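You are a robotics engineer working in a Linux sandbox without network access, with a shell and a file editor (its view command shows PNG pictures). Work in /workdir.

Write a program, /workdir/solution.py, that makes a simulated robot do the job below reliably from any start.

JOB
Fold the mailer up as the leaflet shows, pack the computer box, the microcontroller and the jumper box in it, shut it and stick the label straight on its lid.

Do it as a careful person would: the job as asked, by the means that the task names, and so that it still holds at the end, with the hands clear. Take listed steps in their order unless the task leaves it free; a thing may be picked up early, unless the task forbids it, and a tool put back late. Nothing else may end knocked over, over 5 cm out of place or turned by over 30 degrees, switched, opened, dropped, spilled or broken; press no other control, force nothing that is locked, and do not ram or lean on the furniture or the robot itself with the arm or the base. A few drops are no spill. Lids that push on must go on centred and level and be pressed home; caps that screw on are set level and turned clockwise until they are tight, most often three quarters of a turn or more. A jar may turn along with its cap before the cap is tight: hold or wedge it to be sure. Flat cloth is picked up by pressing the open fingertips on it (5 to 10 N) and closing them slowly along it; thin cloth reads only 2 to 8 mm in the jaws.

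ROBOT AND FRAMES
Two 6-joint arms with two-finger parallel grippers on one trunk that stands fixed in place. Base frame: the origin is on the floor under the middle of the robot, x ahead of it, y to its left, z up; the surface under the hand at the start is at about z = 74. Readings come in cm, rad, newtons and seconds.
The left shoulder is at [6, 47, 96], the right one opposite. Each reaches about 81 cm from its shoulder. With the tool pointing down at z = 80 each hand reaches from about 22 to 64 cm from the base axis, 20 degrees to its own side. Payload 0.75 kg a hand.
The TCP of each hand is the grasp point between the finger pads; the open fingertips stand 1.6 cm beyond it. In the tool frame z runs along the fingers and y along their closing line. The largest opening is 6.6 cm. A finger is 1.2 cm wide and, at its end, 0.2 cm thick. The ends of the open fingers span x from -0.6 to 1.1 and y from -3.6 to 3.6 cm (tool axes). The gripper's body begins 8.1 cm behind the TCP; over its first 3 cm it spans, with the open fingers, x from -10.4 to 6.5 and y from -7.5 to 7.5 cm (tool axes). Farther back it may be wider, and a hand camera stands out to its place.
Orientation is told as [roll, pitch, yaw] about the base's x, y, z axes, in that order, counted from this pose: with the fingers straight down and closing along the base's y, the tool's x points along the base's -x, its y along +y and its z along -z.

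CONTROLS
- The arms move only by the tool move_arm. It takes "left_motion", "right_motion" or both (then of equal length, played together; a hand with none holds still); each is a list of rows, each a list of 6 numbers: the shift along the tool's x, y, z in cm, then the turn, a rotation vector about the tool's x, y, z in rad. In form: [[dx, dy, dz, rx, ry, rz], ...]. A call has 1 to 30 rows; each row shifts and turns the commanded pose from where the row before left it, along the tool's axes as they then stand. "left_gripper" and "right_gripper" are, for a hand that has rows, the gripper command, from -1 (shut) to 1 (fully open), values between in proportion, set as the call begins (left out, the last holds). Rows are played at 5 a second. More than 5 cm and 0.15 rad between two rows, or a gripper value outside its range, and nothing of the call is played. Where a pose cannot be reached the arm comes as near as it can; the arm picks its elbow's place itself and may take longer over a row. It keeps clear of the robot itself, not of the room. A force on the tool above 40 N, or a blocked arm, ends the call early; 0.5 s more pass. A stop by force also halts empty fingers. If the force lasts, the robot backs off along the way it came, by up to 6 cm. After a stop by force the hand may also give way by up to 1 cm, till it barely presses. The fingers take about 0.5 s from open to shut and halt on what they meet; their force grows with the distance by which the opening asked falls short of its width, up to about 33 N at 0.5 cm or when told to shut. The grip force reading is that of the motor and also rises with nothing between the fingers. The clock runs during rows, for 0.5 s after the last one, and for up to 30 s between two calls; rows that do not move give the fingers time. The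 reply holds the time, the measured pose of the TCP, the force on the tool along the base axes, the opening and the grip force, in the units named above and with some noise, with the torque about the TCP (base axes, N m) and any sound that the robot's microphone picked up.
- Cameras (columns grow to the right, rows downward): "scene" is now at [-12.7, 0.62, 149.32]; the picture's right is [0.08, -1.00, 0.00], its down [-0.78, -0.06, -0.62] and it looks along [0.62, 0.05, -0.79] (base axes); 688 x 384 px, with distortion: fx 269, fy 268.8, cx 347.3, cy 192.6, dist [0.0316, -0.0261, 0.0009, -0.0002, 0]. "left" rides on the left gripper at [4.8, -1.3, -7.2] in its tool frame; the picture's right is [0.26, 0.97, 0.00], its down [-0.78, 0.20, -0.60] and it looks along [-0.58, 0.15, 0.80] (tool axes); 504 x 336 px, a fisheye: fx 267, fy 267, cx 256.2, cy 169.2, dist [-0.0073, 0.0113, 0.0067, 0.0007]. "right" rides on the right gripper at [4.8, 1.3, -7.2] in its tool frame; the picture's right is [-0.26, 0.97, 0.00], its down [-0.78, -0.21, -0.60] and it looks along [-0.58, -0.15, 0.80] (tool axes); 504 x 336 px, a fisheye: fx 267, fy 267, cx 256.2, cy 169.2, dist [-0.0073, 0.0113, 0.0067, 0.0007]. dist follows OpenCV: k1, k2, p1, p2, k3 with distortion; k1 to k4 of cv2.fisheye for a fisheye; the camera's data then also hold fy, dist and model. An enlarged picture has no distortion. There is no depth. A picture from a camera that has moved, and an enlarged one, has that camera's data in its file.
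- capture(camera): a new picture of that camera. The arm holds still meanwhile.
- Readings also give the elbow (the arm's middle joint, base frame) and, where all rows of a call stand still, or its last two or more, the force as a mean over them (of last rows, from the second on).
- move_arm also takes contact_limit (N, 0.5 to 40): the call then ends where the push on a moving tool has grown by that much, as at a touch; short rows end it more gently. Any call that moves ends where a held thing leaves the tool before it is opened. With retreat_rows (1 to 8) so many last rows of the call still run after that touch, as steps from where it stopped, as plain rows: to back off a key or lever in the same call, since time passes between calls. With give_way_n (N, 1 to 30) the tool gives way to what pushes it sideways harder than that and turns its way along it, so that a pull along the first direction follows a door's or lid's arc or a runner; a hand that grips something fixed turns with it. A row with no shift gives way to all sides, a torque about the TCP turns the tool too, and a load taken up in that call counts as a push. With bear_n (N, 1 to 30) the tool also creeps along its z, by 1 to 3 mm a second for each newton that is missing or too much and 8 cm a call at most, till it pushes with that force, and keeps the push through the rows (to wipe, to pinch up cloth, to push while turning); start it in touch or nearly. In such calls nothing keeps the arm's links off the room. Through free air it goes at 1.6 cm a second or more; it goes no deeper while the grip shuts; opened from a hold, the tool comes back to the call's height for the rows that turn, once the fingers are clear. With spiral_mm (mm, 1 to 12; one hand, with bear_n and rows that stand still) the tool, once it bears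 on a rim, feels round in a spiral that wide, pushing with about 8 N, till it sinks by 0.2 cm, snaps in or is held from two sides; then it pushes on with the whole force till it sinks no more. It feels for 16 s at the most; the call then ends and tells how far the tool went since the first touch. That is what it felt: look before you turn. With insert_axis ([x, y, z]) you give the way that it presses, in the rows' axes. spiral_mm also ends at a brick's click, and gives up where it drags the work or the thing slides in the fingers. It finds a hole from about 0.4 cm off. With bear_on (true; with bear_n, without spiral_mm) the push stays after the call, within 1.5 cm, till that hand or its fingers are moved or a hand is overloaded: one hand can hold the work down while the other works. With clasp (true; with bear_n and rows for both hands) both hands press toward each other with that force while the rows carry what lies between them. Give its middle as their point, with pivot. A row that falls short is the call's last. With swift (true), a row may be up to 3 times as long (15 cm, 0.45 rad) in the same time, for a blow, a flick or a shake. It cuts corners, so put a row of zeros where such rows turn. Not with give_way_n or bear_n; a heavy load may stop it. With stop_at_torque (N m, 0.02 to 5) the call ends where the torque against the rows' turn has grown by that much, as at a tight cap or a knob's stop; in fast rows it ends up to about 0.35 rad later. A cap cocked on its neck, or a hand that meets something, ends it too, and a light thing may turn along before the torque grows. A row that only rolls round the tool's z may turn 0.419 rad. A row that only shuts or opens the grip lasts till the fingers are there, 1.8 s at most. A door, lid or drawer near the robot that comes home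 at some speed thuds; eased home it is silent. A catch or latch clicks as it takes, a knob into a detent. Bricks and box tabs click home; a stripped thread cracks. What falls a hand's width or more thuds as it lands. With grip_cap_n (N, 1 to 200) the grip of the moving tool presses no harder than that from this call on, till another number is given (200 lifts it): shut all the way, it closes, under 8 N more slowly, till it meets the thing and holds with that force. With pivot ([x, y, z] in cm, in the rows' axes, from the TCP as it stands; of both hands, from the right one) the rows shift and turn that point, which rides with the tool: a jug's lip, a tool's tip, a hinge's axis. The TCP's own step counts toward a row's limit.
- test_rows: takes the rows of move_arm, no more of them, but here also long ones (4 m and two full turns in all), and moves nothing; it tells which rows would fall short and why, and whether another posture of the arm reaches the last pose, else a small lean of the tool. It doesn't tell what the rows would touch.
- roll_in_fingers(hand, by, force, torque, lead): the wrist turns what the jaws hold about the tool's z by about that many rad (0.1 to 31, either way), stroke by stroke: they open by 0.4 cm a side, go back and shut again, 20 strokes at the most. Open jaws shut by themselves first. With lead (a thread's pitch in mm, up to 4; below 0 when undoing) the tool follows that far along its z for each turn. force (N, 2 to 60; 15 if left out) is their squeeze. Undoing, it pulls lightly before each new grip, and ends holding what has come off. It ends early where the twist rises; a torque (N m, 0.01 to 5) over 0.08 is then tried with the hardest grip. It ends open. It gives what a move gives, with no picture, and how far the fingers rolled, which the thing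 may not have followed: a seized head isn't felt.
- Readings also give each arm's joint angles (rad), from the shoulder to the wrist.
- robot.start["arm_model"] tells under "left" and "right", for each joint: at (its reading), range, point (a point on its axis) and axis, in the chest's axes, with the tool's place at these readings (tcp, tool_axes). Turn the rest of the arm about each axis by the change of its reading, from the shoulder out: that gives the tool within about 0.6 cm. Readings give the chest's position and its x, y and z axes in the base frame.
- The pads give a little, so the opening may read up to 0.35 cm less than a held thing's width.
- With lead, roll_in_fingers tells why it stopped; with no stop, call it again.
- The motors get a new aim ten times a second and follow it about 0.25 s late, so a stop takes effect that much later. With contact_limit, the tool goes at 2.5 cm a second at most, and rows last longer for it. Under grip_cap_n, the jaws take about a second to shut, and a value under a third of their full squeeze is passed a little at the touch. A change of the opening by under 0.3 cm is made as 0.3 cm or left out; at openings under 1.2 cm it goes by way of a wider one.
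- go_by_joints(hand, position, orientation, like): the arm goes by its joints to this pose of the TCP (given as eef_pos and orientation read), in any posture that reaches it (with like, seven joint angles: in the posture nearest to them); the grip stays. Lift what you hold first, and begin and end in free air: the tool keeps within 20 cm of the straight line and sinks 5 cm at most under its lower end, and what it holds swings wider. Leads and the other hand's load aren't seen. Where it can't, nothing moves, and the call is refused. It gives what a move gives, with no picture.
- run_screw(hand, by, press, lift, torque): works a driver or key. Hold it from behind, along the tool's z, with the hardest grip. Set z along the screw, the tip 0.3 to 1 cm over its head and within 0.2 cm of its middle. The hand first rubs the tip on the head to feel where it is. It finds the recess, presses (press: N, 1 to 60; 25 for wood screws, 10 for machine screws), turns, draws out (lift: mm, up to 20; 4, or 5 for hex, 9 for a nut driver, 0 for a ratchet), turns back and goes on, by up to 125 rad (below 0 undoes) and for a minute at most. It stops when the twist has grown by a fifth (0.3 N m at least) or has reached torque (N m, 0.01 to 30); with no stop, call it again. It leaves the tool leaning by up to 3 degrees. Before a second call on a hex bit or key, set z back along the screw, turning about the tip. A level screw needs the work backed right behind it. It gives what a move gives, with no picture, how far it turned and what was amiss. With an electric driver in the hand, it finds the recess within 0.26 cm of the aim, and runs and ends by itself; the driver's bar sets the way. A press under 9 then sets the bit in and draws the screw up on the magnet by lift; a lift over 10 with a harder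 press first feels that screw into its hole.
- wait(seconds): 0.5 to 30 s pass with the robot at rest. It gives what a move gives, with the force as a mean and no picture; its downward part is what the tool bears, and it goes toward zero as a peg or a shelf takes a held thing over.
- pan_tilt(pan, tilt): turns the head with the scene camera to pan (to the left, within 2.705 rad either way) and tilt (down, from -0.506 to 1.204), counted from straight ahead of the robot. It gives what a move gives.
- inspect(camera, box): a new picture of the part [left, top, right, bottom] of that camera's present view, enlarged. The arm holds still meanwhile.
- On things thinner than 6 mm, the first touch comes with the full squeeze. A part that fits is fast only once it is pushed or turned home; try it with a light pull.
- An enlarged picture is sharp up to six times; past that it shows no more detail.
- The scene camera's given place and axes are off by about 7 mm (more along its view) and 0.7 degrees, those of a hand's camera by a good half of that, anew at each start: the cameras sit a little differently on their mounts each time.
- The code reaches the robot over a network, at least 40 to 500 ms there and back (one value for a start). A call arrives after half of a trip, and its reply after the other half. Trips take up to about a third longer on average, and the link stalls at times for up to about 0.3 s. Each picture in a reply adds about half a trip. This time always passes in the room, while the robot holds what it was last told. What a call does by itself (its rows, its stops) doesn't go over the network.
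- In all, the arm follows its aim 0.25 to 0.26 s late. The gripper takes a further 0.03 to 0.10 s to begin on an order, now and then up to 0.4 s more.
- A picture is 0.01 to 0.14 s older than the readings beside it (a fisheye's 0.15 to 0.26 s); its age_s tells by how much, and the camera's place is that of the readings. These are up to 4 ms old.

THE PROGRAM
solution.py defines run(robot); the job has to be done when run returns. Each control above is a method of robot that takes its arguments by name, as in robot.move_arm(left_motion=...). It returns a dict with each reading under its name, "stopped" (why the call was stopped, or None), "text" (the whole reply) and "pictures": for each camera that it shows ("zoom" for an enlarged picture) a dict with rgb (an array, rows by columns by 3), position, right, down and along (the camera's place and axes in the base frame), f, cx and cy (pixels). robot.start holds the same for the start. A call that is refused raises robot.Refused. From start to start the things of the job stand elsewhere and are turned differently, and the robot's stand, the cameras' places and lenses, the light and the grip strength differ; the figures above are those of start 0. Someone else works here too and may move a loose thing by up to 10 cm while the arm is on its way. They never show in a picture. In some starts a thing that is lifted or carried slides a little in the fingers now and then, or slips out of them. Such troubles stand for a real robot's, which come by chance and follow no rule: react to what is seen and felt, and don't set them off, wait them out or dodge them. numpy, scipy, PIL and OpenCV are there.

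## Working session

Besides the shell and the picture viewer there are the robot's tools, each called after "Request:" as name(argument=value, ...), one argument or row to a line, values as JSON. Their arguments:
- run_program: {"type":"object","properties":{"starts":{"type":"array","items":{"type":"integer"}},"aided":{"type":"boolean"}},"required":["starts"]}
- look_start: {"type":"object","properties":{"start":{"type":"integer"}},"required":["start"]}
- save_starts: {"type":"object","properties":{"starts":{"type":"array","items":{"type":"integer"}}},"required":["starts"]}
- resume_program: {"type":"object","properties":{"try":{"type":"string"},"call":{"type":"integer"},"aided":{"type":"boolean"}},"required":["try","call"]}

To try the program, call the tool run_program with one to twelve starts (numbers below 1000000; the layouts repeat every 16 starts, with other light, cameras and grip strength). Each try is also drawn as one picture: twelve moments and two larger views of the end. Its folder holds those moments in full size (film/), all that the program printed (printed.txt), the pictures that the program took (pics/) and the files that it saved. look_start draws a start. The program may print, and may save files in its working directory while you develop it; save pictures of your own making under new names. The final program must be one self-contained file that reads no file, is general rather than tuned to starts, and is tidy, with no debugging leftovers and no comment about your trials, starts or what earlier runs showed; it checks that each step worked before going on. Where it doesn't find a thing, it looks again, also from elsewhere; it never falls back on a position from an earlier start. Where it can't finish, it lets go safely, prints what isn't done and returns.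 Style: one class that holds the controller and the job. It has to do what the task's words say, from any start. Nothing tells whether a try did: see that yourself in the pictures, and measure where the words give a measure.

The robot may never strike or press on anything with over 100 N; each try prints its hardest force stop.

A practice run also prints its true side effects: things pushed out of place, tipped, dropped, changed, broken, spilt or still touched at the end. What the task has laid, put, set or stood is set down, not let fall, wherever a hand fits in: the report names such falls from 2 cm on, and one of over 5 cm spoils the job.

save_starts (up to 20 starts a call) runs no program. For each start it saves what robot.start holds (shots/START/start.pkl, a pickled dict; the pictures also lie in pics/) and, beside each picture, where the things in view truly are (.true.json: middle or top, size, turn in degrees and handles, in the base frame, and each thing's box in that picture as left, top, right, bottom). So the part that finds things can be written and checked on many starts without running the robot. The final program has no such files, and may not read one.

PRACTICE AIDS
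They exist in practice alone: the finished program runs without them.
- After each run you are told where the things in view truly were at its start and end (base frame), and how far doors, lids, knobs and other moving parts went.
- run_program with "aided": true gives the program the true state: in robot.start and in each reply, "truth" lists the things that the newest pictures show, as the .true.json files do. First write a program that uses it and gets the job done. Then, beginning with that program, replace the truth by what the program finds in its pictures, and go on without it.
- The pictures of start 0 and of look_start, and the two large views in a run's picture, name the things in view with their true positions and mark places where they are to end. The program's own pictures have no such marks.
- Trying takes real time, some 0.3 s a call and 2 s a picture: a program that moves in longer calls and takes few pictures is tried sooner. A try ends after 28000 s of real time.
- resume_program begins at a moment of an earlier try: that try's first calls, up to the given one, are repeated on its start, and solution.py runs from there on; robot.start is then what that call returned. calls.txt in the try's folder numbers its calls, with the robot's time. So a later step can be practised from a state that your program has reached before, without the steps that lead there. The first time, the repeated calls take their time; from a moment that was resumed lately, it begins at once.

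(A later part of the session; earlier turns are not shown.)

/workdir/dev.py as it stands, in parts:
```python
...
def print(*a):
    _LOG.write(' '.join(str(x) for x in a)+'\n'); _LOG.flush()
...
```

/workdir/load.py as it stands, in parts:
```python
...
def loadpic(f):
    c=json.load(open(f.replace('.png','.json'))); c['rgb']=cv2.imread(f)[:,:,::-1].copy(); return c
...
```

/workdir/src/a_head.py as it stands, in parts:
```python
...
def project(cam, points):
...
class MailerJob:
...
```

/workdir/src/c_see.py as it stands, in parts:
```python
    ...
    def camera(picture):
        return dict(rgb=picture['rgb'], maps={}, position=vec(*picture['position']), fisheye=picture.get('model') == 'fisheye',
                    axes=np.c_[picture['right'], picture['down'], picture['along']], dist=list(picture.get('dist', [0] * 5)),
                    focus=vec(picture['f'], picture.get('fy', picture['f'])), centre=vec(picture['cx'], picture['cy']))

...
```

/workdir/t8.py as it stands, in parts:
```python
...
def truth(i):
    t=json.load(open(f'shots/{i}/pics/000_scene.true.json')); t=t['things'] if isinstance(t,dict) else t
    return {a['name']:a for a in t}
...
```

```bash
cd /workdir; cat src/g_pack.py src/h_shut.py src/i_label.py src/j_job.py src/z_run.py
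```

```text
    # ---- moving the goods ----

    def plan_carry(self, name, source, target, side):
        """The hand, the half turn and the tilt with which a thing can be taken at source and set down at target."""
        best = -np.inf, None
        for h in (LEFT, RIGHT) if source[1] > self.place[1] else (RIGHT, LEFT):
            for tilt, flip in itertools.product((16, 22, 27), (0, 180)):
                take, put = ([self.holding(pose, up, tilt, turn) for up in (0, 7)]
                             for pose, turn in ((source + (0, 0, 0, flip), 0), (target, side)))
                score = min(self.clearance(h, take, 6.6, True), self.clearance(h, put, SIZES[name][1] + 0.6, True) + 1.5)
                best = max(best, (score, (h, flip, tilt)), key=lambda option: option[0])
                if score > 1.2:
                    return best[1]
        if best[1] is None:
            raise Setback(f'the {name} is out of reach')
        return best[1]

    def holding(self, pose, up, tilt, side=0, force=0):
        """A waypoint that has a thing between the fingers whose underside is `up` above a pose (x, y, z, yaw)."""
        R = about('z', pose[3]) @ about('x', side) @ lean(0, tilt, 180)
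        return self.spot(pose[:3] + (GRIP_HEIGHT + up) * UP, R, -force * UP)

    def carry(self, name, target, side=0, height=8):
        """Take a thing by its long sides and set it down at a pose, tipped sideways if the hand needs the room."""
        size, source = vec(*SIZES[name]), self.things.pop(name)
        h, flip, tilt = self.plan_carry(name, source, target, side)
        edge = abs(sind(side)) * size[1] / 2

        def take(up):
            return self.holding(source + (0, 0, 0, flip), up, tilt)

        def put(up, force=0):
            return self.holding(target, up + edge, tilt, side, force)

        def check():
            if abs(self.width(h) - size[1] + 0.12) > 0.5:
                self.move({h: self.goal_way(h)}, rest=2, grip={h: 6.6}, grip_cap_n=200)
                self.move({h: self.goal_way(h, 6 * UP)})
                raise Setback(f'the {name} is not in the hand')

        self.travel(h, take(5), min(6.6, size[1] + 2))
        source = self.fit_thing(self.hand_view(h), name, source)
        if source is None:
            raise Setback(f'the {name} is no longer where it was')
        self.move({h: [take(2), take(0)]}, speed=6, rest=1)
        self.move({h: take(0)}, rest=4, grip={h: 0}, grip_cap_n=22)
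        check()
        self.move({h: take(min(height, 4))}, speed=6, carrying=True)
        check()
        load = np.mgrid[-1:1:5j, -1:1:3j, 0:2:2j].reshape(3, -1).T * size / 2 - GRIP_HEIGHT * UP
        self.travel(h, put(height), load=load @ lean(0, tilt, 180) + TIP)
        check()
        self.move({h: [put(1), put(0.3)]}, speed=5, carrying=True)
        self.move({h: put(0, 1)}, speed=2, rest=1, carrying=True)
        self.move({h: put(0)}, rest=2, grip={h: size[1] + 0.6}, grip_cap_n=200)
        self.move({h: [put(2), put(height + 1)]}, speed=8)

    def is_packed(self, name):
        """Whether enough of a thing's colour shows in the mailer's opening."""
        rim = self.to_world([(x, y, RIM) for x, y in ((5.5, 8), (-5.5, 8), (-5.5, -8), (5.5, -8))])
        cam = self.scene_view(rim, 3)
        tint, lit = self.tint(cam, name)
        opening = cv2.fillPoly(np.zeros(tint.shape, np.uint8), [np.int32(project(cam, rim))], 1) > 0
        share = ((tint > TINTS[name][1]) * lit)[opening].mean()
        return share * 11 * 16 > 0.3 * SIZES[name][0] * SIZES[name][1]

    # ---- shutting ----

    def hold_goods(self, h):
        """Hold the packed mailer down through the box that lies on top."""
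        x, y, z, _ = SLOTS['jumper box']
        self.pin(h, [((x - 1.6, y + 0.6 * h), about('x', -h * out) @ lean(0, 10, 180)) for out in (0, 10, 20, 28)], 0, 16, z + SIZES['jumper box'][2])

    def hold_wall(self, h):
        """Hold the mailer down by the top of a side wall, from outside the lid's way."""
        self.pin(h, [((-0.5, 7.9 * h), lean(-90 * h, tilt, -90 * h)) for tilt in (56, 48)], 0, 14, RIM)

    def crease_tuck(self):
        """Take the tuck from the side and bend it over, no farther than it has to go later: its spring holds the lid."""
        def at(angle, inset=0):
            point = folded('tuck', (27.2, 5.4 + inset, CARD / 2), {**self.angles, 'tuck': angle})
            return self.way(point, about('y', -angle) @ lean(-90, 62, 180), by=vec(0.35, 0, 1.5))

        self.travel(LEFT, at(0, 5), 4)
        self.move({LEFT: at(0)}, speed=7)
        self.move({LEFT: at(0)}, rest=4, grip={LEFT: 0}, grip_cap_n=25)
        if self.width(LEFT) < 0.08:
            self.move({LEFT: [at(0), at(0), at(0, 6)]}, grip={LEFT: 4}, grip_cap_n=200)
            raise Setback('the tuck is not in the hand')
        self.move({LEFT: [at(angle) for angle in np.linspace(0, 100, 9)]}, rest=2)
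        self.move({LEFT: [at(angle) for angle in (85, 68, 50)]})
        self.move({LEFT: at(50)}, rest=1, grip={LEFT: 2.5}, grip_cap_n=200)
        self.move({LEFT: at(50, 6)}, speed=10)
        self.angles['tuck'] = 48

    def fold_wing(self, h):
        """Push a wing in, so far that it springs back to square."""
        panel = 'wing', h

        def at(angle, force=1, gap=0.2, reach=4.0):
            def point(gap, angle):
                return folded(panel, (16.6, (7.64 + reach) * h, -gap), {**self.angles, panel: angle})

            lead = angle + np.interp(angle, [90, 140], [0, 22])
            push = force * np.interp(angle, [0, 20, 60, 125, 158], [0, 2, 2.5, 3, 6]) * (point(0, lead) - point(1, lead))
            return self.way(point(gap, angle), lean(-90 * h, np.interp(angle, [0, 100], [45, 68]), -90 * h), push, vec(-0.15, 0, 1.6))

        self.travel(h, at(0, 0, 3, 9), 0)
        self.move({h: at(0, 0, 3)})
        self.move({h: [at(angle) for angle in np.linspace(0, 158, 12)]}, speed=6, rest=1)
        self.call('wait', seconds=10)
        self.move({h: [at(angle, 0) for angle in (125, 100, 80)] + [at(80, 0, 4)]}, speed=10)
        self.angles[panel] = 90

    def shut_lid(self):
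        """With one finger on the tuck and one on the lid, lead the tuck in behind the front wall, then press the lid down."""
        def face(panel, x, lid, tuck):
            angles = {**self.angles, 'lid': lid, 'tuck': tuck}
            point, deeper = (folded(panel, (x, 0, z), angles) for z in (0, 1))
            return point, deeper - point

        def axes(lid, tilt):
            return about('x', np.interp(lid, [0, 62], [-42, -12])) @ lean(0, tilt, 90)

        def on_tuck(lid, tuck, tilt, width, along=4.0, gap=0):
            point, inward = face('tuck', 23 + along, lid, tuck)
            push = (tuck - 50) / 19 * inward + np.interp(lid, [12, 30], [0, 1.8]) * face('lid', 20, lid, tuck)[1]
            return self.way(point - gap * inward, axes(lid, tilt), push, vec(0.7, -width / 2 - 0.05, 1.6))

        def on_lid(lid, tilt, along, force=2, gap=0):
            point, inward = face('lid', 11.97 + along, lid, 90)
            return self.way(point - gap * inward, axes(lid, tilt), force * inward, vec(0.7, 2.45, 1.6))

        self.travel(LEFT, on_tuck(0, 50, -7, 6, gap=3), 6)
        self.move({LEFT: on_tuck(0, 50, -7, 6, gap=1)})
        self.move({LEFT: [on_tuck(*step, 6) for step in ((0, 55, -8), (5, 75, -12), (12, 95, -10))]}, speed=4)
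        self.move({LEFT: on_tuck(14, 97, -8, 4.7)}, grip={LEFT: 4.7}, speed=2, rest=1)
        self.move({LEFT: [on_tuck(*step, 4.7) for step in ((20, 100, -3), (30, 104, 5), (48, 110, 17))]}, speed=4)
        self.move({LEFT: [on_tuck(*step, 4.7) for step in ((55, 112, 22), (62, 113, 26))]}, speed=3)
        self.move({LEFT: on_tuck(71, 110, 26, 4.7, 3.8)}, speed=3)
        self.move({LEFT: [on_lid(74, 18, 8.2), on_lid(77, 10, 9.3)]}, speed=3)
        self.move({LEFT: [on_lid(84, 8, 9.3), on_lid(90, 8, 9.3, 3), on_lid(92, 8, 9.3, 5)]}, speed=3, rest=1)
        self.call('wait', seconds=20)
        self.move({LEFT: [on_lid(90, 8, 9.3, 0), on_lid(90, 8, 9.3, 0, 5)]}, speed=6)
        self.angles.update({'lid': 90, 'tuck': 90})

    # ---- labelling ----

    def label_hold(self, middle, yaw, bend, shift=(0, 0, 0)):
        """A waypoint that has the near right corner of a level label in the jaws, bent up by an angle."""
        (x, y, slant), turn = self.label_grip, about('z', yaw)
        R = turn @ about('x', -bend) @ about('z', -slant) @ lean(90, 90, 90)
        return self.spot(middle + turn @ (vec(x, y, 0) + shift), R, by=vec(0.35, 0, 1.5))

    def peel_label(self):
        """Pinch the label by its free corner and peel it off the feeder from that end."""
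        pose, self.label_grip = self.things.pop('label'), vec(*LABEL_GRIP)

        def at(bend, *shift):
            return self.label_hold(pose[:3], pose[3] + 90, bend, shift or (0, 0, 0))

        self.travel(RIGHT, at(45, -1.5, -3, 3.5), 2.6)
        pose = self.fit_thing(self.hand_view(RIGHT), 'label', pose)
        if pose is None:
            raise Setback('the label is no longer where it was')
        self.move({RIGHT: [at(45, -0.7, -1.2, 1.2), at(45)]}, speed=4, rest=1)
        self.move({RIGHT: at(45)}, rest=4, grip={RIGHT: 0}, grip_cap_n=200)
        self.move({RIGHT: [at(40, 0, 0.1, 1), at(34, 0, 0.5, 2.5), at(30, 0, 1.1, 5)]}, speed=2.5, carrying=True)
        self.move({RIGHT: at(30, -2, 1.5, 9)}, speed=6, carrying=True)

    def see_held_label(self):
        """Measure how the label sits in the jaws. Returns whether it is there."""
        p, R = self.pose(RIGHT)
        pinch, jaws = p + R @ vec(0.35, 0, 1.5), R @ lean(90, 90, 90).T

        def shape(v):
            flat = corners('label', vec(-v[0], -v[1], 0, 90))[:4]
            return [pinch + flat @ (jaws @ about('z', v[2]) @ about('x', -v[3])).T]

        start = np.r_[self.label_grip, 6]
        cam = self.scene_view(shape(start)[0], 3)
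        fits = [self.fit_shape(cam, 'label', shape, start + (0, 0, turn, 0), vec(0.5, 0.5, 10, 3), (1, 0.5, 0.25, 0.2), 0.2)
                for turn in (-12, -4, 4)]
        values, share = max(fits, key=lambda fit: fit[1])
        if share > 0.5:
            self.label_grip = values[:3]
        return share > 0.5

    def lay_label(self):
        """Lay the label on the lid from its free end, press it down and draw the fingers out."""
        def at(*shift):
            return self.label_hold(self.to_world((*LABEL_PLACE, RIM - 0.15)), self.place[2], 30, shift)

        def dabs(*places):
            return [self.way((LABEL_PLACE[0], LABEL_PLACE[1] + y, RIM + z), lean(-90, 25, -90), -force * UP)
                    for y in places for z, force in ((0.8, 0), (0, 5), (0, 5), (0.8, 0))]

        self.travel(RIGHT, at(0, 1.1, 9), load=np.zeros((1, 3)))
        self.move({RIGHT: at(0, 1.1, 6)}, speed=5, rest=2, carrying=True)
        if not self.see_held_label():
            self.move({RIGHT: at(0, -4, 9)}, grip={RIGHT: 2.6})
            raise Setback('the label is not in the hand')
        self.move({RIGHT: at(0, 1.2, 5.6)}, speed=3, rest=2, carrying=True)
        self.move({RIGHT: [at(0, 1.2, 4), at(0, 0.6, 2.4), at(0, 0.15, 0.9)]}, speed=2, rest=1, carrying=True)
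        self.travel(LEFT, (dabs(3.7)[0][0] + 3 * UP, dabs(3.7)[0][1]), 0)
        self.move({LEFT: dabs(3.7, 2.2, 0.7)[:-1]}, speed=3)
        self.move({RIGHT: at(0, 0.15, 0.9)}, grip={RIGHT: 0.8}, rest=2)
        self.move({RIGHT: [at(-0.3, -1.2, 1.2), at(-1, -3, 1.9)]}, speed=2)
        self.move({RIGHT: at(-1, -8, 8)})
        self.move({LEFT: dabs(0.7, -0.8, -2.3, -3.7)[3:]}, speed=3)
        self.move({LEFT: self.goal_way(LEFT, 5 * UP)})

    def label_is_on(self):
        """Whether the label shows flat and straight on the lid."""
        pose = vec(*self.to_world((*LABEL_PLACE, RIM - 0.15)), self.place[2] + 90)
        found = self.fit_thing(self.scene_view(corners('label', pose), 4), 'label', pose)
        return found is not None and abs(found[3] - pose[3]) < 8

    # ---- the job ----

    def persist(self, step, *arguments, tries=3):
        """Do a step, and after a setback clear the hands and do it again."""
        for attempt in range(tries):
            try:
                return step(*arguments)
            except (Setback, self.robot.Refused) as trouble:
                print(f'setback: {trouble}')
                if attempt == tries - 1:
                    raise
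                self.clear_hands()

    def clear_hands(self):
        """Let go of whatever the hands pinch or press on and take them away."""
        for h in NAME:
            try:
                self.lean_on({h: 0 * UP})
                self.move({h: self.goal_way(h)}, rest=2, grip={h: min(6.6, self.width(h) + 1.2)}, grip_cap_n=200)
                if self.tip(h)[2] < 15:
                    self.move({h: self.goal_way(h, 3 * UP - 4 * self.pose(h)[1][:, 2])})
            except (Setback, self.robot.Refused):
                self.resync(h)
            try:
                self.park(h)
            except (Setback, self.robot.Refused):
                self.jump(h, vec(30, 30 * h, 100), DOWN)

    def survey(self):
        self.calibrate()
        for h in NAME:
            self.park(h)
        for name in ITEMS + ['label']:
            self.find(name)
        self.find_strip()
        self.choose_work_place()

    def move_aside(self, name):
        if name not in self.things or self.parking_spot(name) is not None:
            self.find(name)
            spot = self.parking_spot(name)
            if spot is not None:
                self.carry(name, spot, height=2.8)
                for h in NAME:
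                    self.park(h)
                self.find(name)

    def stand_wall(self, end):
        ear, wall = ('ear', end, LEFT), ('wall', end)
        for lifted in (end, -end):
            if not self.angles.get(('wall', lifted)) and self.angles.get(('ear', lifted, LEFT), 0) < 9:
                self.settle()
                self.table[lifted] = self.lift_ear(lifted)
        self.settle({ear: (0, 40)})
        if not self.angles.get(wall) and not self.raise_wall(end, self.table[end]):
            self.angles[ear] = 0
            raise Setback('the fingers missed an ear')
        self.settle({wall: (0, 100), ear: (-30, 30)}, slack=9)
        if self.angles[wall] < 60:
            self.angles.update({wall: 0, ear: 0})
            raise Setback('an end wall did not stay up')

    def fold_side(self, h):
        ears = [('ear', end, h) for end in (BACK, FRONT)]
        self.settle({ear: (-25, 100) for ear in ears} if self.angles.get(('outer', h), 0) < 20 else None)
        self.hold_floor(-h)
        for attempt in range(3):
            for ear in ears:
                if self.angles.get(ear, 0) < 65:
                    self.fold_ear(h, ear[1])
            if self.angles.get(('outer', h), 0) < 20:
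                self.park(h)
                self.locate({ear: (0, 100) for ear in ears})
            if min(self.angles[ear] for ear in ears) > 65:
                break
        self.angles.update(dict.fromkeys(ears, 90))
        if self.angles.get(('outer', h), 0) < 20:
            self.raise_side(h)
            self.park(h)
            self.locate({('outer', h): (0, 60), ('inner', h): (0, 60)})
            if self.angles['outer', h] < 20:
                raise Setback('a side panel did not come up')
        self.right_walls(h)
        if not self.roll_side(h):
            raise Setback('the tabs of a side did not click into their slots')
        self.seat_side(h)
        self.angles['wall', FRONT] = 89
        self.park(h)
        self.unpin(-h, 10 * UP)

    def pack(self, name):
        self.settle(slack=2.5)
        if name not in self.things and self.is_packed(name):
            return
        self.find(name)
        x, y, z, side = SLOTS[name]
        self.carry(name, vec(*self.to_world((x, y, z)), self.place[2]), side)
        self.settle(slack=9)
        if not self.is_packed(name):
            raise Setback(f'the {name} is not in the mailer')

    def turn_wing_in(self, h):
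        self.settle(slack=1.5)
        self.hold_goods(-h)
        self.fold_wing(h)
        self.park(h)
        self.unpin(-h, 7 * UP)
        self.settle({('wing', h): (0, 100)}, slack=9)
        if self.angles['wing', h] < 75:
            raise Setback('a wing did not stay in')

    def shut(self):
        self.settle(slack=1.5)
        self.hold_wall(RIGHT)
        self.locate()
        if self.angles.get('tuck', 0) < 20:
            self.crease_tuck()
        self.shut_lid()
        self.park(LEFT)
        self.unpin(RIGHT)
        self.settle({'lid': (20, 92), 'tuck': (20, 95)}, slack=9)
        if self.angles['lid'] < 82 or self.angles['tuck'] < 70:
            raise Setback('the lid did not stay shut')

    def stick_label(self):
        self.settle(slack=2.5)
        self.find('label')
        self.peel_label()
        self.locate()
        self.lay_label()
        self.settle(slack=9)

    def steps(self):
        """The job's steps in order: what each achieves, the method and its arguments."""
        return [('finding the things', self.survey),
                *[(f'moving the {name} out of the way', self.move_aside, name) for name in ITEMS[::-1]],
                ('standing the back wall up', self.stand_wall, BACK), ('standing the front wall up', self.stand_wall, FRONT),
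                *[(f'folding the {NAME[h]} side', self.fold_side, h) for h in NAME],
                *[(f'packing the {name}', self.pack, name) for name in ITEMS],
                *[(f'folding the {NAME[h]} wing', self.turn_wing_in, h) for h in NAME],
                ('shutting the lid', self.shut), ('sticking the label on', self.stick_label)]

    def run(self):
        steps = self.steps()
        for index, (_, step, *arguments) in enumerate(steps):
            try:
                self.persist(step, *arguments)
            except (Setback, self.robot.Refused):
                self.clear_hands()
                print('Not done:', '; '.join(what for what, *_ in steps[index:]))
                return
        print('The job is done.' if self.label_is_on() else 'Not done: the label does not show straight on the lid.')


def run(robot):
    MailerJob(robot).run()
```

```bash
cd /workdir; cat dev.py exp.py build.py fake.py t22.py t8.py lr.sh load.py
```

```text
import pickle, json, builtins, sys, traceback, time
np.set_printoptions(precision=2, suppress=True, linewidth=200)
_LOG=open('log.txt','a')
def print(*a):
    _LOG.write(' '.join(str(x) for x in a)+'\n'); _LOG.flush()
class Dev(MailerJob):
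    watch=()
    def __init__(s,robot,state=None):
        s.n=0; s.T={}; s.x={}
        if state is None: super().__init__(robot)
        else:
            s.angles={}; s.things={}; s.clicks=0
            s.__dict__.update(state); s.robot=robot; s.reading={**state['reading'],**robot.start}
        s.take(s.reading)
    def take(s,o):
        t=o.get('truth')
        if t:
            for a in (t['things'] if isinstance(t,dict) else t): s.T[a['name']]=dict(a,n=s.n)
    def call(s,control,**k):
        o=super().call(control,**k); s.n+=1; s.take(o)
        if control in('move_arm','wait'):
            odd=[l for l in o['text'].split('\n') if not l.startswith(('time_s','left_','right_','chest','head','left joints allow','right joints allow','truth','stops so far'))]
            if odd and control=='move_arm': print('   NOTE',s.n,s.where(),[l[:170] for l in odd])
        return o
    def where(s):
        f=sys._getframe(); out=[]
        while f:
            if f.f_code.co_name not in('where','call','move','run_paths','swing','run','<module>','lean_on') and f.f_locals.get('self') is s: out.append(f'{f.f_code.co_name}:{f.f_lineno}')
            f=f.f_back
        return '<'.join(out[:2])
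    def move(s,ways,*a,**k):
        r=super().move(ways,*a,**k); w=s.where()
        if w.split(':')[0] in s.watch:
            for h,x in ways.items(): s.show(w.split('<')[0],(h,),(x[-1] if isinstance(x,list) else x)[3])
            s.peek()
        return r
    def peek(s): s.look((3,0,9),23)
    def glide(s,h,*a,**k):
        r=super().glide(h,*a,**k); w=s.where()
        if 'roll_side' in s.watch: s.show('glide J'+str(s.joints(h)[3:]),(h,)); s.look((3,0,9),23)
        return r
    def mark(s,tag=''):
        d={k:v for k,v in s.__dict__.items() if k not in('robot','watch')}
        d['reading']={k:v for k,v in s.reading.items() if k not in('pictures','truth')}
        if d['scene']: d['scene']={k:(np.zeros_like(v) if k=='rgb' else v) for k,v in d['scene'].items() if k not in('brown','light')}
        pickle.dump(d,open(f'state_{s.n}.pkl','wb')); print(f'== mark {s.n} {tag} t={s.reading["time_s"]}')
    def show(s,tag='',hands=(1,-1),by=TIP):
        t=f'[{s.n}] {tag}'
        for h in hands:
            p,R=s.pose(h); t+=f' | {NAME[h][0]} tip{s.tip(h,by).round(1)} d{(p-s.forward(h,s.goal[h][0])[0]).round(1)} F{s.force(h).round(0)} w{s.width(h)}'
        print(t)
    def tell(s,tag=''):
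        m=s.T.get('mailer')
        if m: print(f'      {tag} M',m['centre'][:2],(m['yaw']+270)%360-180,m.get('tilt') or '',{k[7:].replace('left ','L').replace('right ','R').replace(' wall',''):round(v['now']) for k,v in s.T.items() if 'now' in v and v['n']>=s.n and abs(v['now']-s.x.get(k,0))>1.4})
        s.x.update({k:v['now'] for k,v in s.T.items() if 'now' in v and abs(v['now']-s.x.get(k,0))>1.4})
    def look(s,p=(3,0,3),r=20,tag=''):
        v=s.scene_view(s.to_world(np.array(p)+np.array([(r,r,0),(-r,-r,0),(r,-r,0),(-r,r,0)])*[0.55,1,1])); s.tell(tag); return v
    def true_place(s,tag=''):
        s.look((3,0,3),22,tag); m=s.T['mailer']; s.place=vec(*m['centre'][:2],(m['yaw']+270)%360-180)
    def true_things(s):
        for k in ITEMS+['label']:
            a=s.T[k]; s.things[k]=vec(*a['centre'][:2],a['foot_top_z'][0],a['yaw'])
        x,y,z,yaw=s.things['label']; yaw=yaw%180-90; s.things['feeder']=vec(x+6*cosd(yaw),y+6*sind(yaw),TABLE,yaw)
def guarded(f):
    def run(robot):
        try: f(start(robot))
        except Exception: print(traceback.format_exc()[-900:])
    return run
@guarded
def run(c):
    def peek():
        c.scene_view(c.pose(-1)[0]+np.array([(9,14,0),(-5,-6,-4)])); a=c.T['label']; f=c.T.get('label feeder'); m=c.T['mailer']
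        print('    ',c.to_mailer(a['centre']).round(2),a['yaw']+90-c.place[2],a['tilt'],a['foot_top_z'],f and f['centre'],m['centre'],m['yaw'])
    c.peek=peek; c.watch=('peel_label','lay_label')
    c.true_place(); c.park(1); c.peel_label(); del c.peek; c.mark('peeled'); c.peek=peek; c.lay_label(); c.park(1); c.park(-1); c.look((0,0,6),10); peek()
import sys,glob,base64,zlib
src=''.join(open(f).read() for f in sorted(glob.glob('src/[a-y]_*.py')))
if sys.argv[1:2]==['final']:
    open('solution.py','w').write(src+open('src/z_run.py').read()); sys.exit()
sts=[]
for t,n in zip(sys.argv[1::2],sys.argv[2::2]):
    b=base64.b64encode(zlib.compress(open(f'runs/{t}/state_{n}.pkl','rb').read())).decode()
    sts.append(f'pickle.loads(__import__("zlib").decompress(__import__("base64").b64decode("{b}")))')
s=src+open('dev.py').read()+'\nSTATES=['+','.join(sts)+''']
def start(robot):
    if not STATES: return Dev(robot)
    key=lambda s: abs(s['reading']['time_s']-robot.start['time_s'])+np.abs(np.array(s['reading']['left_eef_pos'])-robot.start['left_eef_pos']).sum()
    return Dev(robot,min(STATES,key=key))
'''+open('exp.py').read()
compile(s,'solution.py','exec'); open('solution.py','w').write(s)
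# offline dry run: ideal arms, reports tight spots
from load import *
class Fake(MailerJob):
    lim=0.8; card=False; quiet=False
    def __init__(s,run='062_start3',n=294):
        s.__dict__.update(pickle.load(open(f'/workdir/runs/{run}/state_{n}.pkl','rb'))); s.w={1:0,-1:0}; s.strip=(-99,99); s.label_grip=vec(*LABEL_GRIP); s.n=0; s.rows=0; s.notes=[]; s.held=0.3
        s.reading['stopped']=None
    def joints(s,h): return s.goal[h][0]
    def width(s,h): return s.w[h]
    def force(s,h): return -s.goal[h][1]
    def anchor(s,h): pass
    def call(s,control,**k): s.n+=1; return {}
    def where(s):
        f=sys._getframe(); out=[]
        while f:
            if f.f_code.co_name not in('where','call','move','run_paths','swing','run','<module>','lean_on','glide') and f.f_locals.get('self') is s: out.append(f'{f.f_code.co_name}:{f.f_lineno}')
            f=f.f_back
        return '<'.join(out[:2])
    def run_paths(s,paths,grip=None,carrying=False,**o):
        w=s.where()
        for h,g in (grip or {}).items(): s.w[h]=g or (s.held if 'grip_cap_n' in o else 0)
        if w.startswith('roll_side') and o.get('grip_cap_n')==200: s.clicks+=2
        for h,path in paths.items():
            s.n+=1+len(path)//31; s.rows+=len(path); card=s.card or w.startswith('travel')
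            sol=s.solids(h); N=['deck','table','leaf']+list(s.things)+['mat','cells','case','frames']+list(map(str,PANELS))+['hand']*12; P=s.hand_points(s.w[h]); G=[]
            Q=np.array([s.goal[h][0]]+[q for q,_ in path]); jump=np.abs(np.diff(Q,axis=0)).max()
            for q,push in path[::2]+path[-1:]:
                g=s.gaps(h,q,P,sol); p,R,_,_=s.forward(h,q); p2,R2=s.order(h,q,push); qq=s.inverse(h,p2,R2,q)
                if qq is None: s.notes.append(f'{w} h{h} command out of reach')
                else: g[0]=s.gaps(h,qq,P,[c[:1] for c in sol])[0]-1.2
                g[1]+=1.6
                if not w.startswith('travel'): g[7+len(s.things):7+len(s.things)+len(PANELS)]=s.gaps(h,q,P[P[:,2]<-5],sol)[7+len(s.things):7+len(s.things)+len(PANELS)] if s.card else 9
                G.append(g)
            g=np.min(G,0); bad=[(N[i],round(float(g[i]),1)) for i in np.argsort(g)[:3] if g[i]<s.lim and not(N[i] in ITEMS and g[i]>-1.0 and ('carry' in w or 'pin' in w))]
            if bad or jump>0.35: s.notes.append(f'{w} h{h} {bad}'+(f' jump {jump:.2f}' if jump>0.35 else ''))
            s.goal[h]=path[-1]
        return True
    def jump(s,h,p,R,bend=1): s.goal[h]=s.posture(h,p,R,bend),np.zeros(3)
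    def report(s,tag=''):
        print(f'-- {tag} calls {s.n} rows {s.rows}',*dict.fromkeys(s.notes),sep='\n   '); s.notes=[]
from t8 import *
J=job('062_start3',294); J.scene_error=np.zeros(6); J.angles={}; im=np.full((4*250,4*300,3),255,np.uint8)
for i in range(16):
    T=setup(J,i); cam=MailerJob.camera(loadpic(f'shots/{i}/pics/000_scene.png')); J.wide_view=lambda:cam; J.strip=(-99,99)
    J.place=J.search_blank(cam); J.find_strip(); J.choose_work_place(); out=[J.work_place]; L=J.things['label']
    t=im[i//4*250:i//4*250+250,i%4*300:i%4*300+300]; P=lambda p: np.c_[(L[1]+58-p[:,1])*300/70.3,(72-p[:,0])*250/58].round().astype(np.int32)
    t=t.copy()
    for k,v in J.things.items(): cv2.polylines(t,[P(corners(k,v)[:4])],True,(0,0,0),1)
    for pl,col in ((J.place,(150,150,150)),(J.work_place,(255,0,0))): cv2.polylines(t,[P(J.to_world(np.c_[OUTLINE,0*OUTLINE[:,0]],pl))],True,col,1)
    for y in J.strip: cv2.polylines(t,[P(np.array([(25,y),(53,y)]))],True,(0,160,0),2)
    for k in ITEMS[::-1]:
        t0=time.time(); s=J.parking_spot(k)
        if s is not None:
            src=J.things.pop(k)
            try: pl=J.plan_carry(k,src,s,0)
            except Setback as e: pl=e
            J.things[k]=s; out.append(f'{k[:4]} {(s-src)[[0,1,3]].round()} {pl} {time.time()-t0:.1f}s'); cv2.polylines(t,[P(corners(k,s)[:4])],True,(0,0,255),2)
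    im[i//4*250:i//4*250+250,i%4*300:i%4*300+300]=t; print(i,*out)
cv2.imwrite('tmp/b.png',im)
from load import *
import pickle
def truth(i):
    t=json.load(open(f'shots/{i}/pics/000_scene.true.json')); t=t['things'] if isinstance(t,dict) else t
    return {a['name']:a for a in t}
def setup(J,i):
    T=truth(i); J.things={}
    for k in ITEMS+['label']:
        if k in T: a=T[k]; J.things[k]=vec(*a['centre'][:2],a['foot_top_z'][0],a['yaw'])
    x,y,z,yaw=J.things['label']; yaw=yaw%180-90; J.things['feeder']=vec(x+6*cosd(yaw),y+6*sind(yaw),TABLE,yaw)
    return T
if __name__=='__main__':
  J=job('062_start3',294); print(J.angles,J.things)
  for i in range(16):
    T=setup(J,i); f=J.things['feeder']; J.place=vec(33.3,np.clip(f[1]+6+19,-4,6),-5); out=[]
    for k in ITEMS:
        if k not in J.things: out.append(k+' unseen'); continue
        t=time.time(); tg=vec(*J.to_world(SLOTS[k]),J.place[2])
        try:
            h,flip,R=J.plan_carry(k,tg); src=J.things.pop(k)
            cl=J.clearance(h,[J.spot(vec(*tg[:2],tg[2]+up),about('z',tg[3])@R) for up in (.6,8)],SIZES[k][1]+.8,True)
            out.append(f'{k[:4]} {src[[0,1,3]].round(0)} h{h} f{flip} z{R[:,2].round(2)} c{cl:.1f} {time.time()-t:.1f}s')
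        except Setback as e: out.append(f'{e} {J.things[k]}')
        J.things[k]=tg
    print(i,*out,sep=' | ')
#!/bin/bash
# show log of the newest run, montage of its own pictures
d=$(ls -d /workdir/runs/* | sort -V | tail -1); echo $d; cat $d/log.txt | cut -c1-330; tail -5 $d/printed.txt | cut -c1-300
fs=$(ls $d/pics/*.png | grep -v '/000_' | grep -E "${1:-zoom}" | tail -${3:-12})
[ -n "$fs" ] && python3 /workdir/mont.py /workdir/tmp/b.png ${2:-3} ${4:-0.7} $fs
import glob,re,ast,pickle,time,sys,types,json
exec(''.join(open(f).read() for f in sorted(glob.glob('/workdir/src/[a-y]_*.py'))))
np.set_printoptions(precision=2,suppress=True,linewidth=200)
def loadpic(f):
    c=json.load(open(f.replace('.png','.json'))); c['rgb']=cv2.imread(f)[:,:,::-1].copy(); return c
def job(run,n):
    J=MailerJob.__new__(MailerJob); J.__dict__.update(pickle.load(open(f'/workdir/runs/{run}/state_{n}.pkl','rb'))); return J
```

```bash
cd /workdir; OMP_NUM_THREADS=1 python3 t22.py; python3 - <<'E'
import json
for i in range(16):
    t=json.load(open(f'shots/{i}/pics/000_scene.true.json')); t=t['things'] if isinstance(t,dict) else t
    print(i,' | '.join(f"{a['name'][:8]} {a['centre'][0]:.0f},{a['centre'][1]:.0f},{a.get('yaw',0):.0f}" for a in t if 'centre' in a and not a['name'].startswith('mailer ')))
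E
```

```text
0 [33.4 -1.3 -6. ]
1 [34.2 -6.  -6. ] micr [  1.  -1. 111.] (-1, 0, 16) 0.0s comp [12. -4.  0.] the computer box is out of reach 0.1s
2 [33.43  8.2  -6.  ] comp [ 9. -3. 77.] (1, 0, 16) 0.1s
3 [34.2  4.2 -6. ] comp [4. 0. 0.] (1, 0, 16) 0.0s
4 [33.51  7.2  -6.  ] micr [ -4. -10.   0.] (-1, 0, 16) 0.1s
5 [33.4  9.1 -6. ] micr [   0.   -2. -128.] (-1, 180, 16) 0.1s
6 [34.2  3.7 -6. ] micr [   0.   -5. -133.] (-1, 180, 16) 0.1s comp [10. 12.  0.] (1, 0, 16) 0.1s
7 [33.4  8.7 -6. ]
8 [33.4 -1.3 -6. ] micr [ 1. -2.  0.] (-1, 0, 22) 0.1s comp [4. 3. 0.] (1, 0, 16) 0.0s
9 [34.2  8.2 -6. ] micr [-1. -9.  0.] (-1, 0, 16) 0.1s comp [1. 1. 0.] (1, 0, 16) 0.0s
10 [33.67 10.1  -6.  ]
11 [33.61  8.2  -6.  ] micr [ 0. -7.  0.] (-1, 0, 16) 0.1s
12 [33.64 -6.   -6.  ] comp [14.  6.  0.] (1, 0, 16) 0.1s
13 [34.2  8.2 -6. ] micr [ 4. -1. 67.] (-1, 0, 16) 0.0s comp [1. 0. 0.] (1, 0, 16) 0.0s
14 [33.4 12.5 -6. ]
15 [34.07  4.7  -6.  ] comp [11. 11.  0.] (1, 0, 16) 0.1s
0 mailer 30,-4,-97 | computer 44,16,-68 | microcon 28,-31,-17 | jumper b 59,17,-118 | label 41,-26,-89
1 mailer 34,-3,-108 | computer 50,10,-82 | microcon 40,-34,-27 | jumper b 61,14,8 | label 49,-33,-89
2 mailer 32,2,-82 | computer 45,27,-83 | microcon 23,-21,33 | jumper b 55,32,-22 | label 42,-18,-82 | label fe 48,-17,-82 | brown sp 44,42,-91
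3 mailer 34,-0,-94 | computer 49,22,-86 | microcon 29,-26,1 | jumper b 63,24,-38 | label 48,-23,-80
4 mailer 29,9,-102 | computer 45,26,-96 | microcon 36,-12,-26 | jumper b 57,28,-155 | label 43,-18,-83 | white fr 34,42,-92 | sheet re 39,42,-90
5 mailer 27,8,-99 | computer 46,26,-110 | microcon 32,-18,122 | jumper b 56,22,139 | label 42,-18,-89 | label fe 48,-18,-89
6 mailer 36,6,-102 | computer 49,23,-92 | microcon 37,-20,127 | jumper b 59,25,-96 | label 48,-22,-84 | white fr 38,37,-92
7 mailer 31,4,-78 | computer 43,26,-76 | microcon 33,-22,1 | jumper b 55,26,-138 | label 40,-17,-95 | label fe 46,-17,-95
8 mailer 33,-8,-82 | computer 48,14,-77 | microcon 25,-29,91 | jumper b 62,22,-94 | label 41,-27,-85 | label fe 47,-27,-85 | scorched 47,-40,-90 | red thum 38,-48,-90
9 mailer 33,8,-99 | computer 52,26,-31 | microcon 42,-12,-8 | jumper b 66,31,-8 | label 47,-18,-85 | label fe 54,-18,-85
10 mailer 27,6,-110 | computer 60,32,-79 | microcon 28,-20,-22 | jumper b 58,8,130 | label 44,-17,-85 | label fe 50,-17,-85
11 mailer 28,12,-105 | computer 45,26,-83 | microcon 35,-14,-20 | jumper b 57,28,-104 | label 43,-18,-84 | label fe 49,-18,-84
12 mailer 30,-12,-88 | computer 44,11,-100 | microcon 32,-36,-4 | jumper b 57,8,-175 | label 44,-33,-87 | label fe 50,-33,-87 | scorched 47,-45,-90 | red thum 38,-53,-90 | cell 47,-50,-90
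13 mailer 35,10,-112 | computer 52,26,-92 | microcon 39,-14,17 | jumper b 61,32,-67 | label 49,-17,-90
14 mailer 30,13,-86 | computer 43,32,-84 | microcon 25,-15,156 | jumper b 59,36,134 | label 41,-11,-90 | label fe 47,-11,-90 | brown sp 44,47,-91 | sheet re 39,47,-90
15 mailer 34,-1,-79 | computer 48,21,-79 | microcon 40,-26,164 | jumper b 59,23,-145 | label 46,-22,-81
```

View /workdir/tmp/b.png

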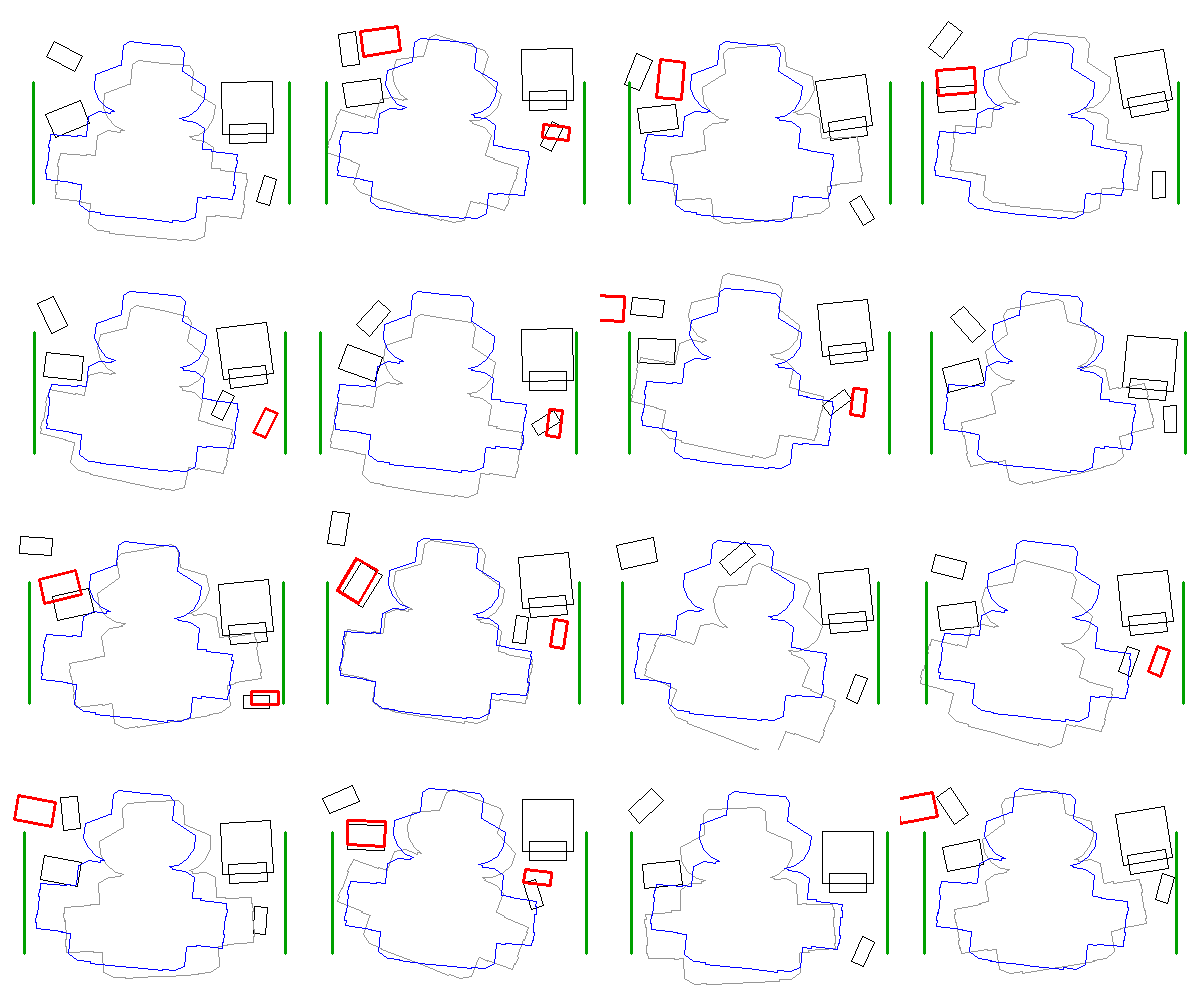

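View /workdir/start0/pics/000_scene.png

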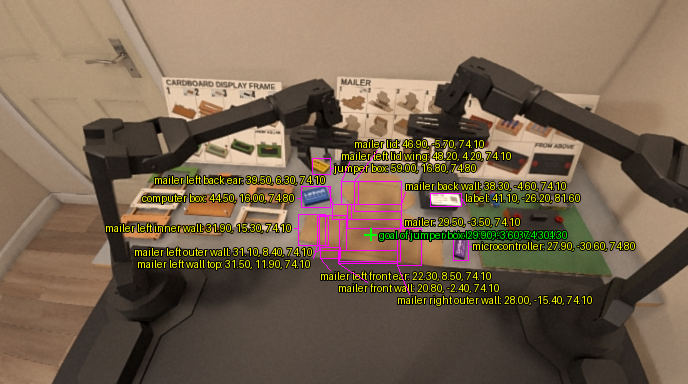

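```bash
cd /workdir; cat > t23.py <<'E'
from t8 import *
ims=[]
for i in (0,7,8,14,5,12):
    T=truth(i); cam=MailerJob.camera(loadpic(f'shots/{i}/pics/000_scene.png')); L=T['label']['centre']
    X,Y=np.meshgrid(np.arange(35,-25,-0.15)+L[0],np.arange(75,-20,-0.15)+L[1],indexing='ij')
    px=project(cam,np.c_[X.ravel(),Y.ravel(),np.full(X.size,74.)]).reshape(*X.shape,2).astype(np.float32)
    im=cv2.remap(cam['rgb'][:,:,::-1].copy(),px[...,0],px[...,1],cv2.INTER_CUBIC)
    for d in (20,25): r=int((35-d)/0.15); im[r,::4]=(0,0,255)
    for d in (30,40,50,60): c=int((75-d)/0.15); im[::6,c]=(255,0,0)
    cv2.putText(im,str(i),(5,20),0,0.7,(0,255,255),2); ims.append(im)
cv2.imwrite('tmp/b.png',np.vstack([np.hstack(ims[k:k+2]) for k in (0,2,4)]))
E
python3 t23.py
```

```text
(no output)
```

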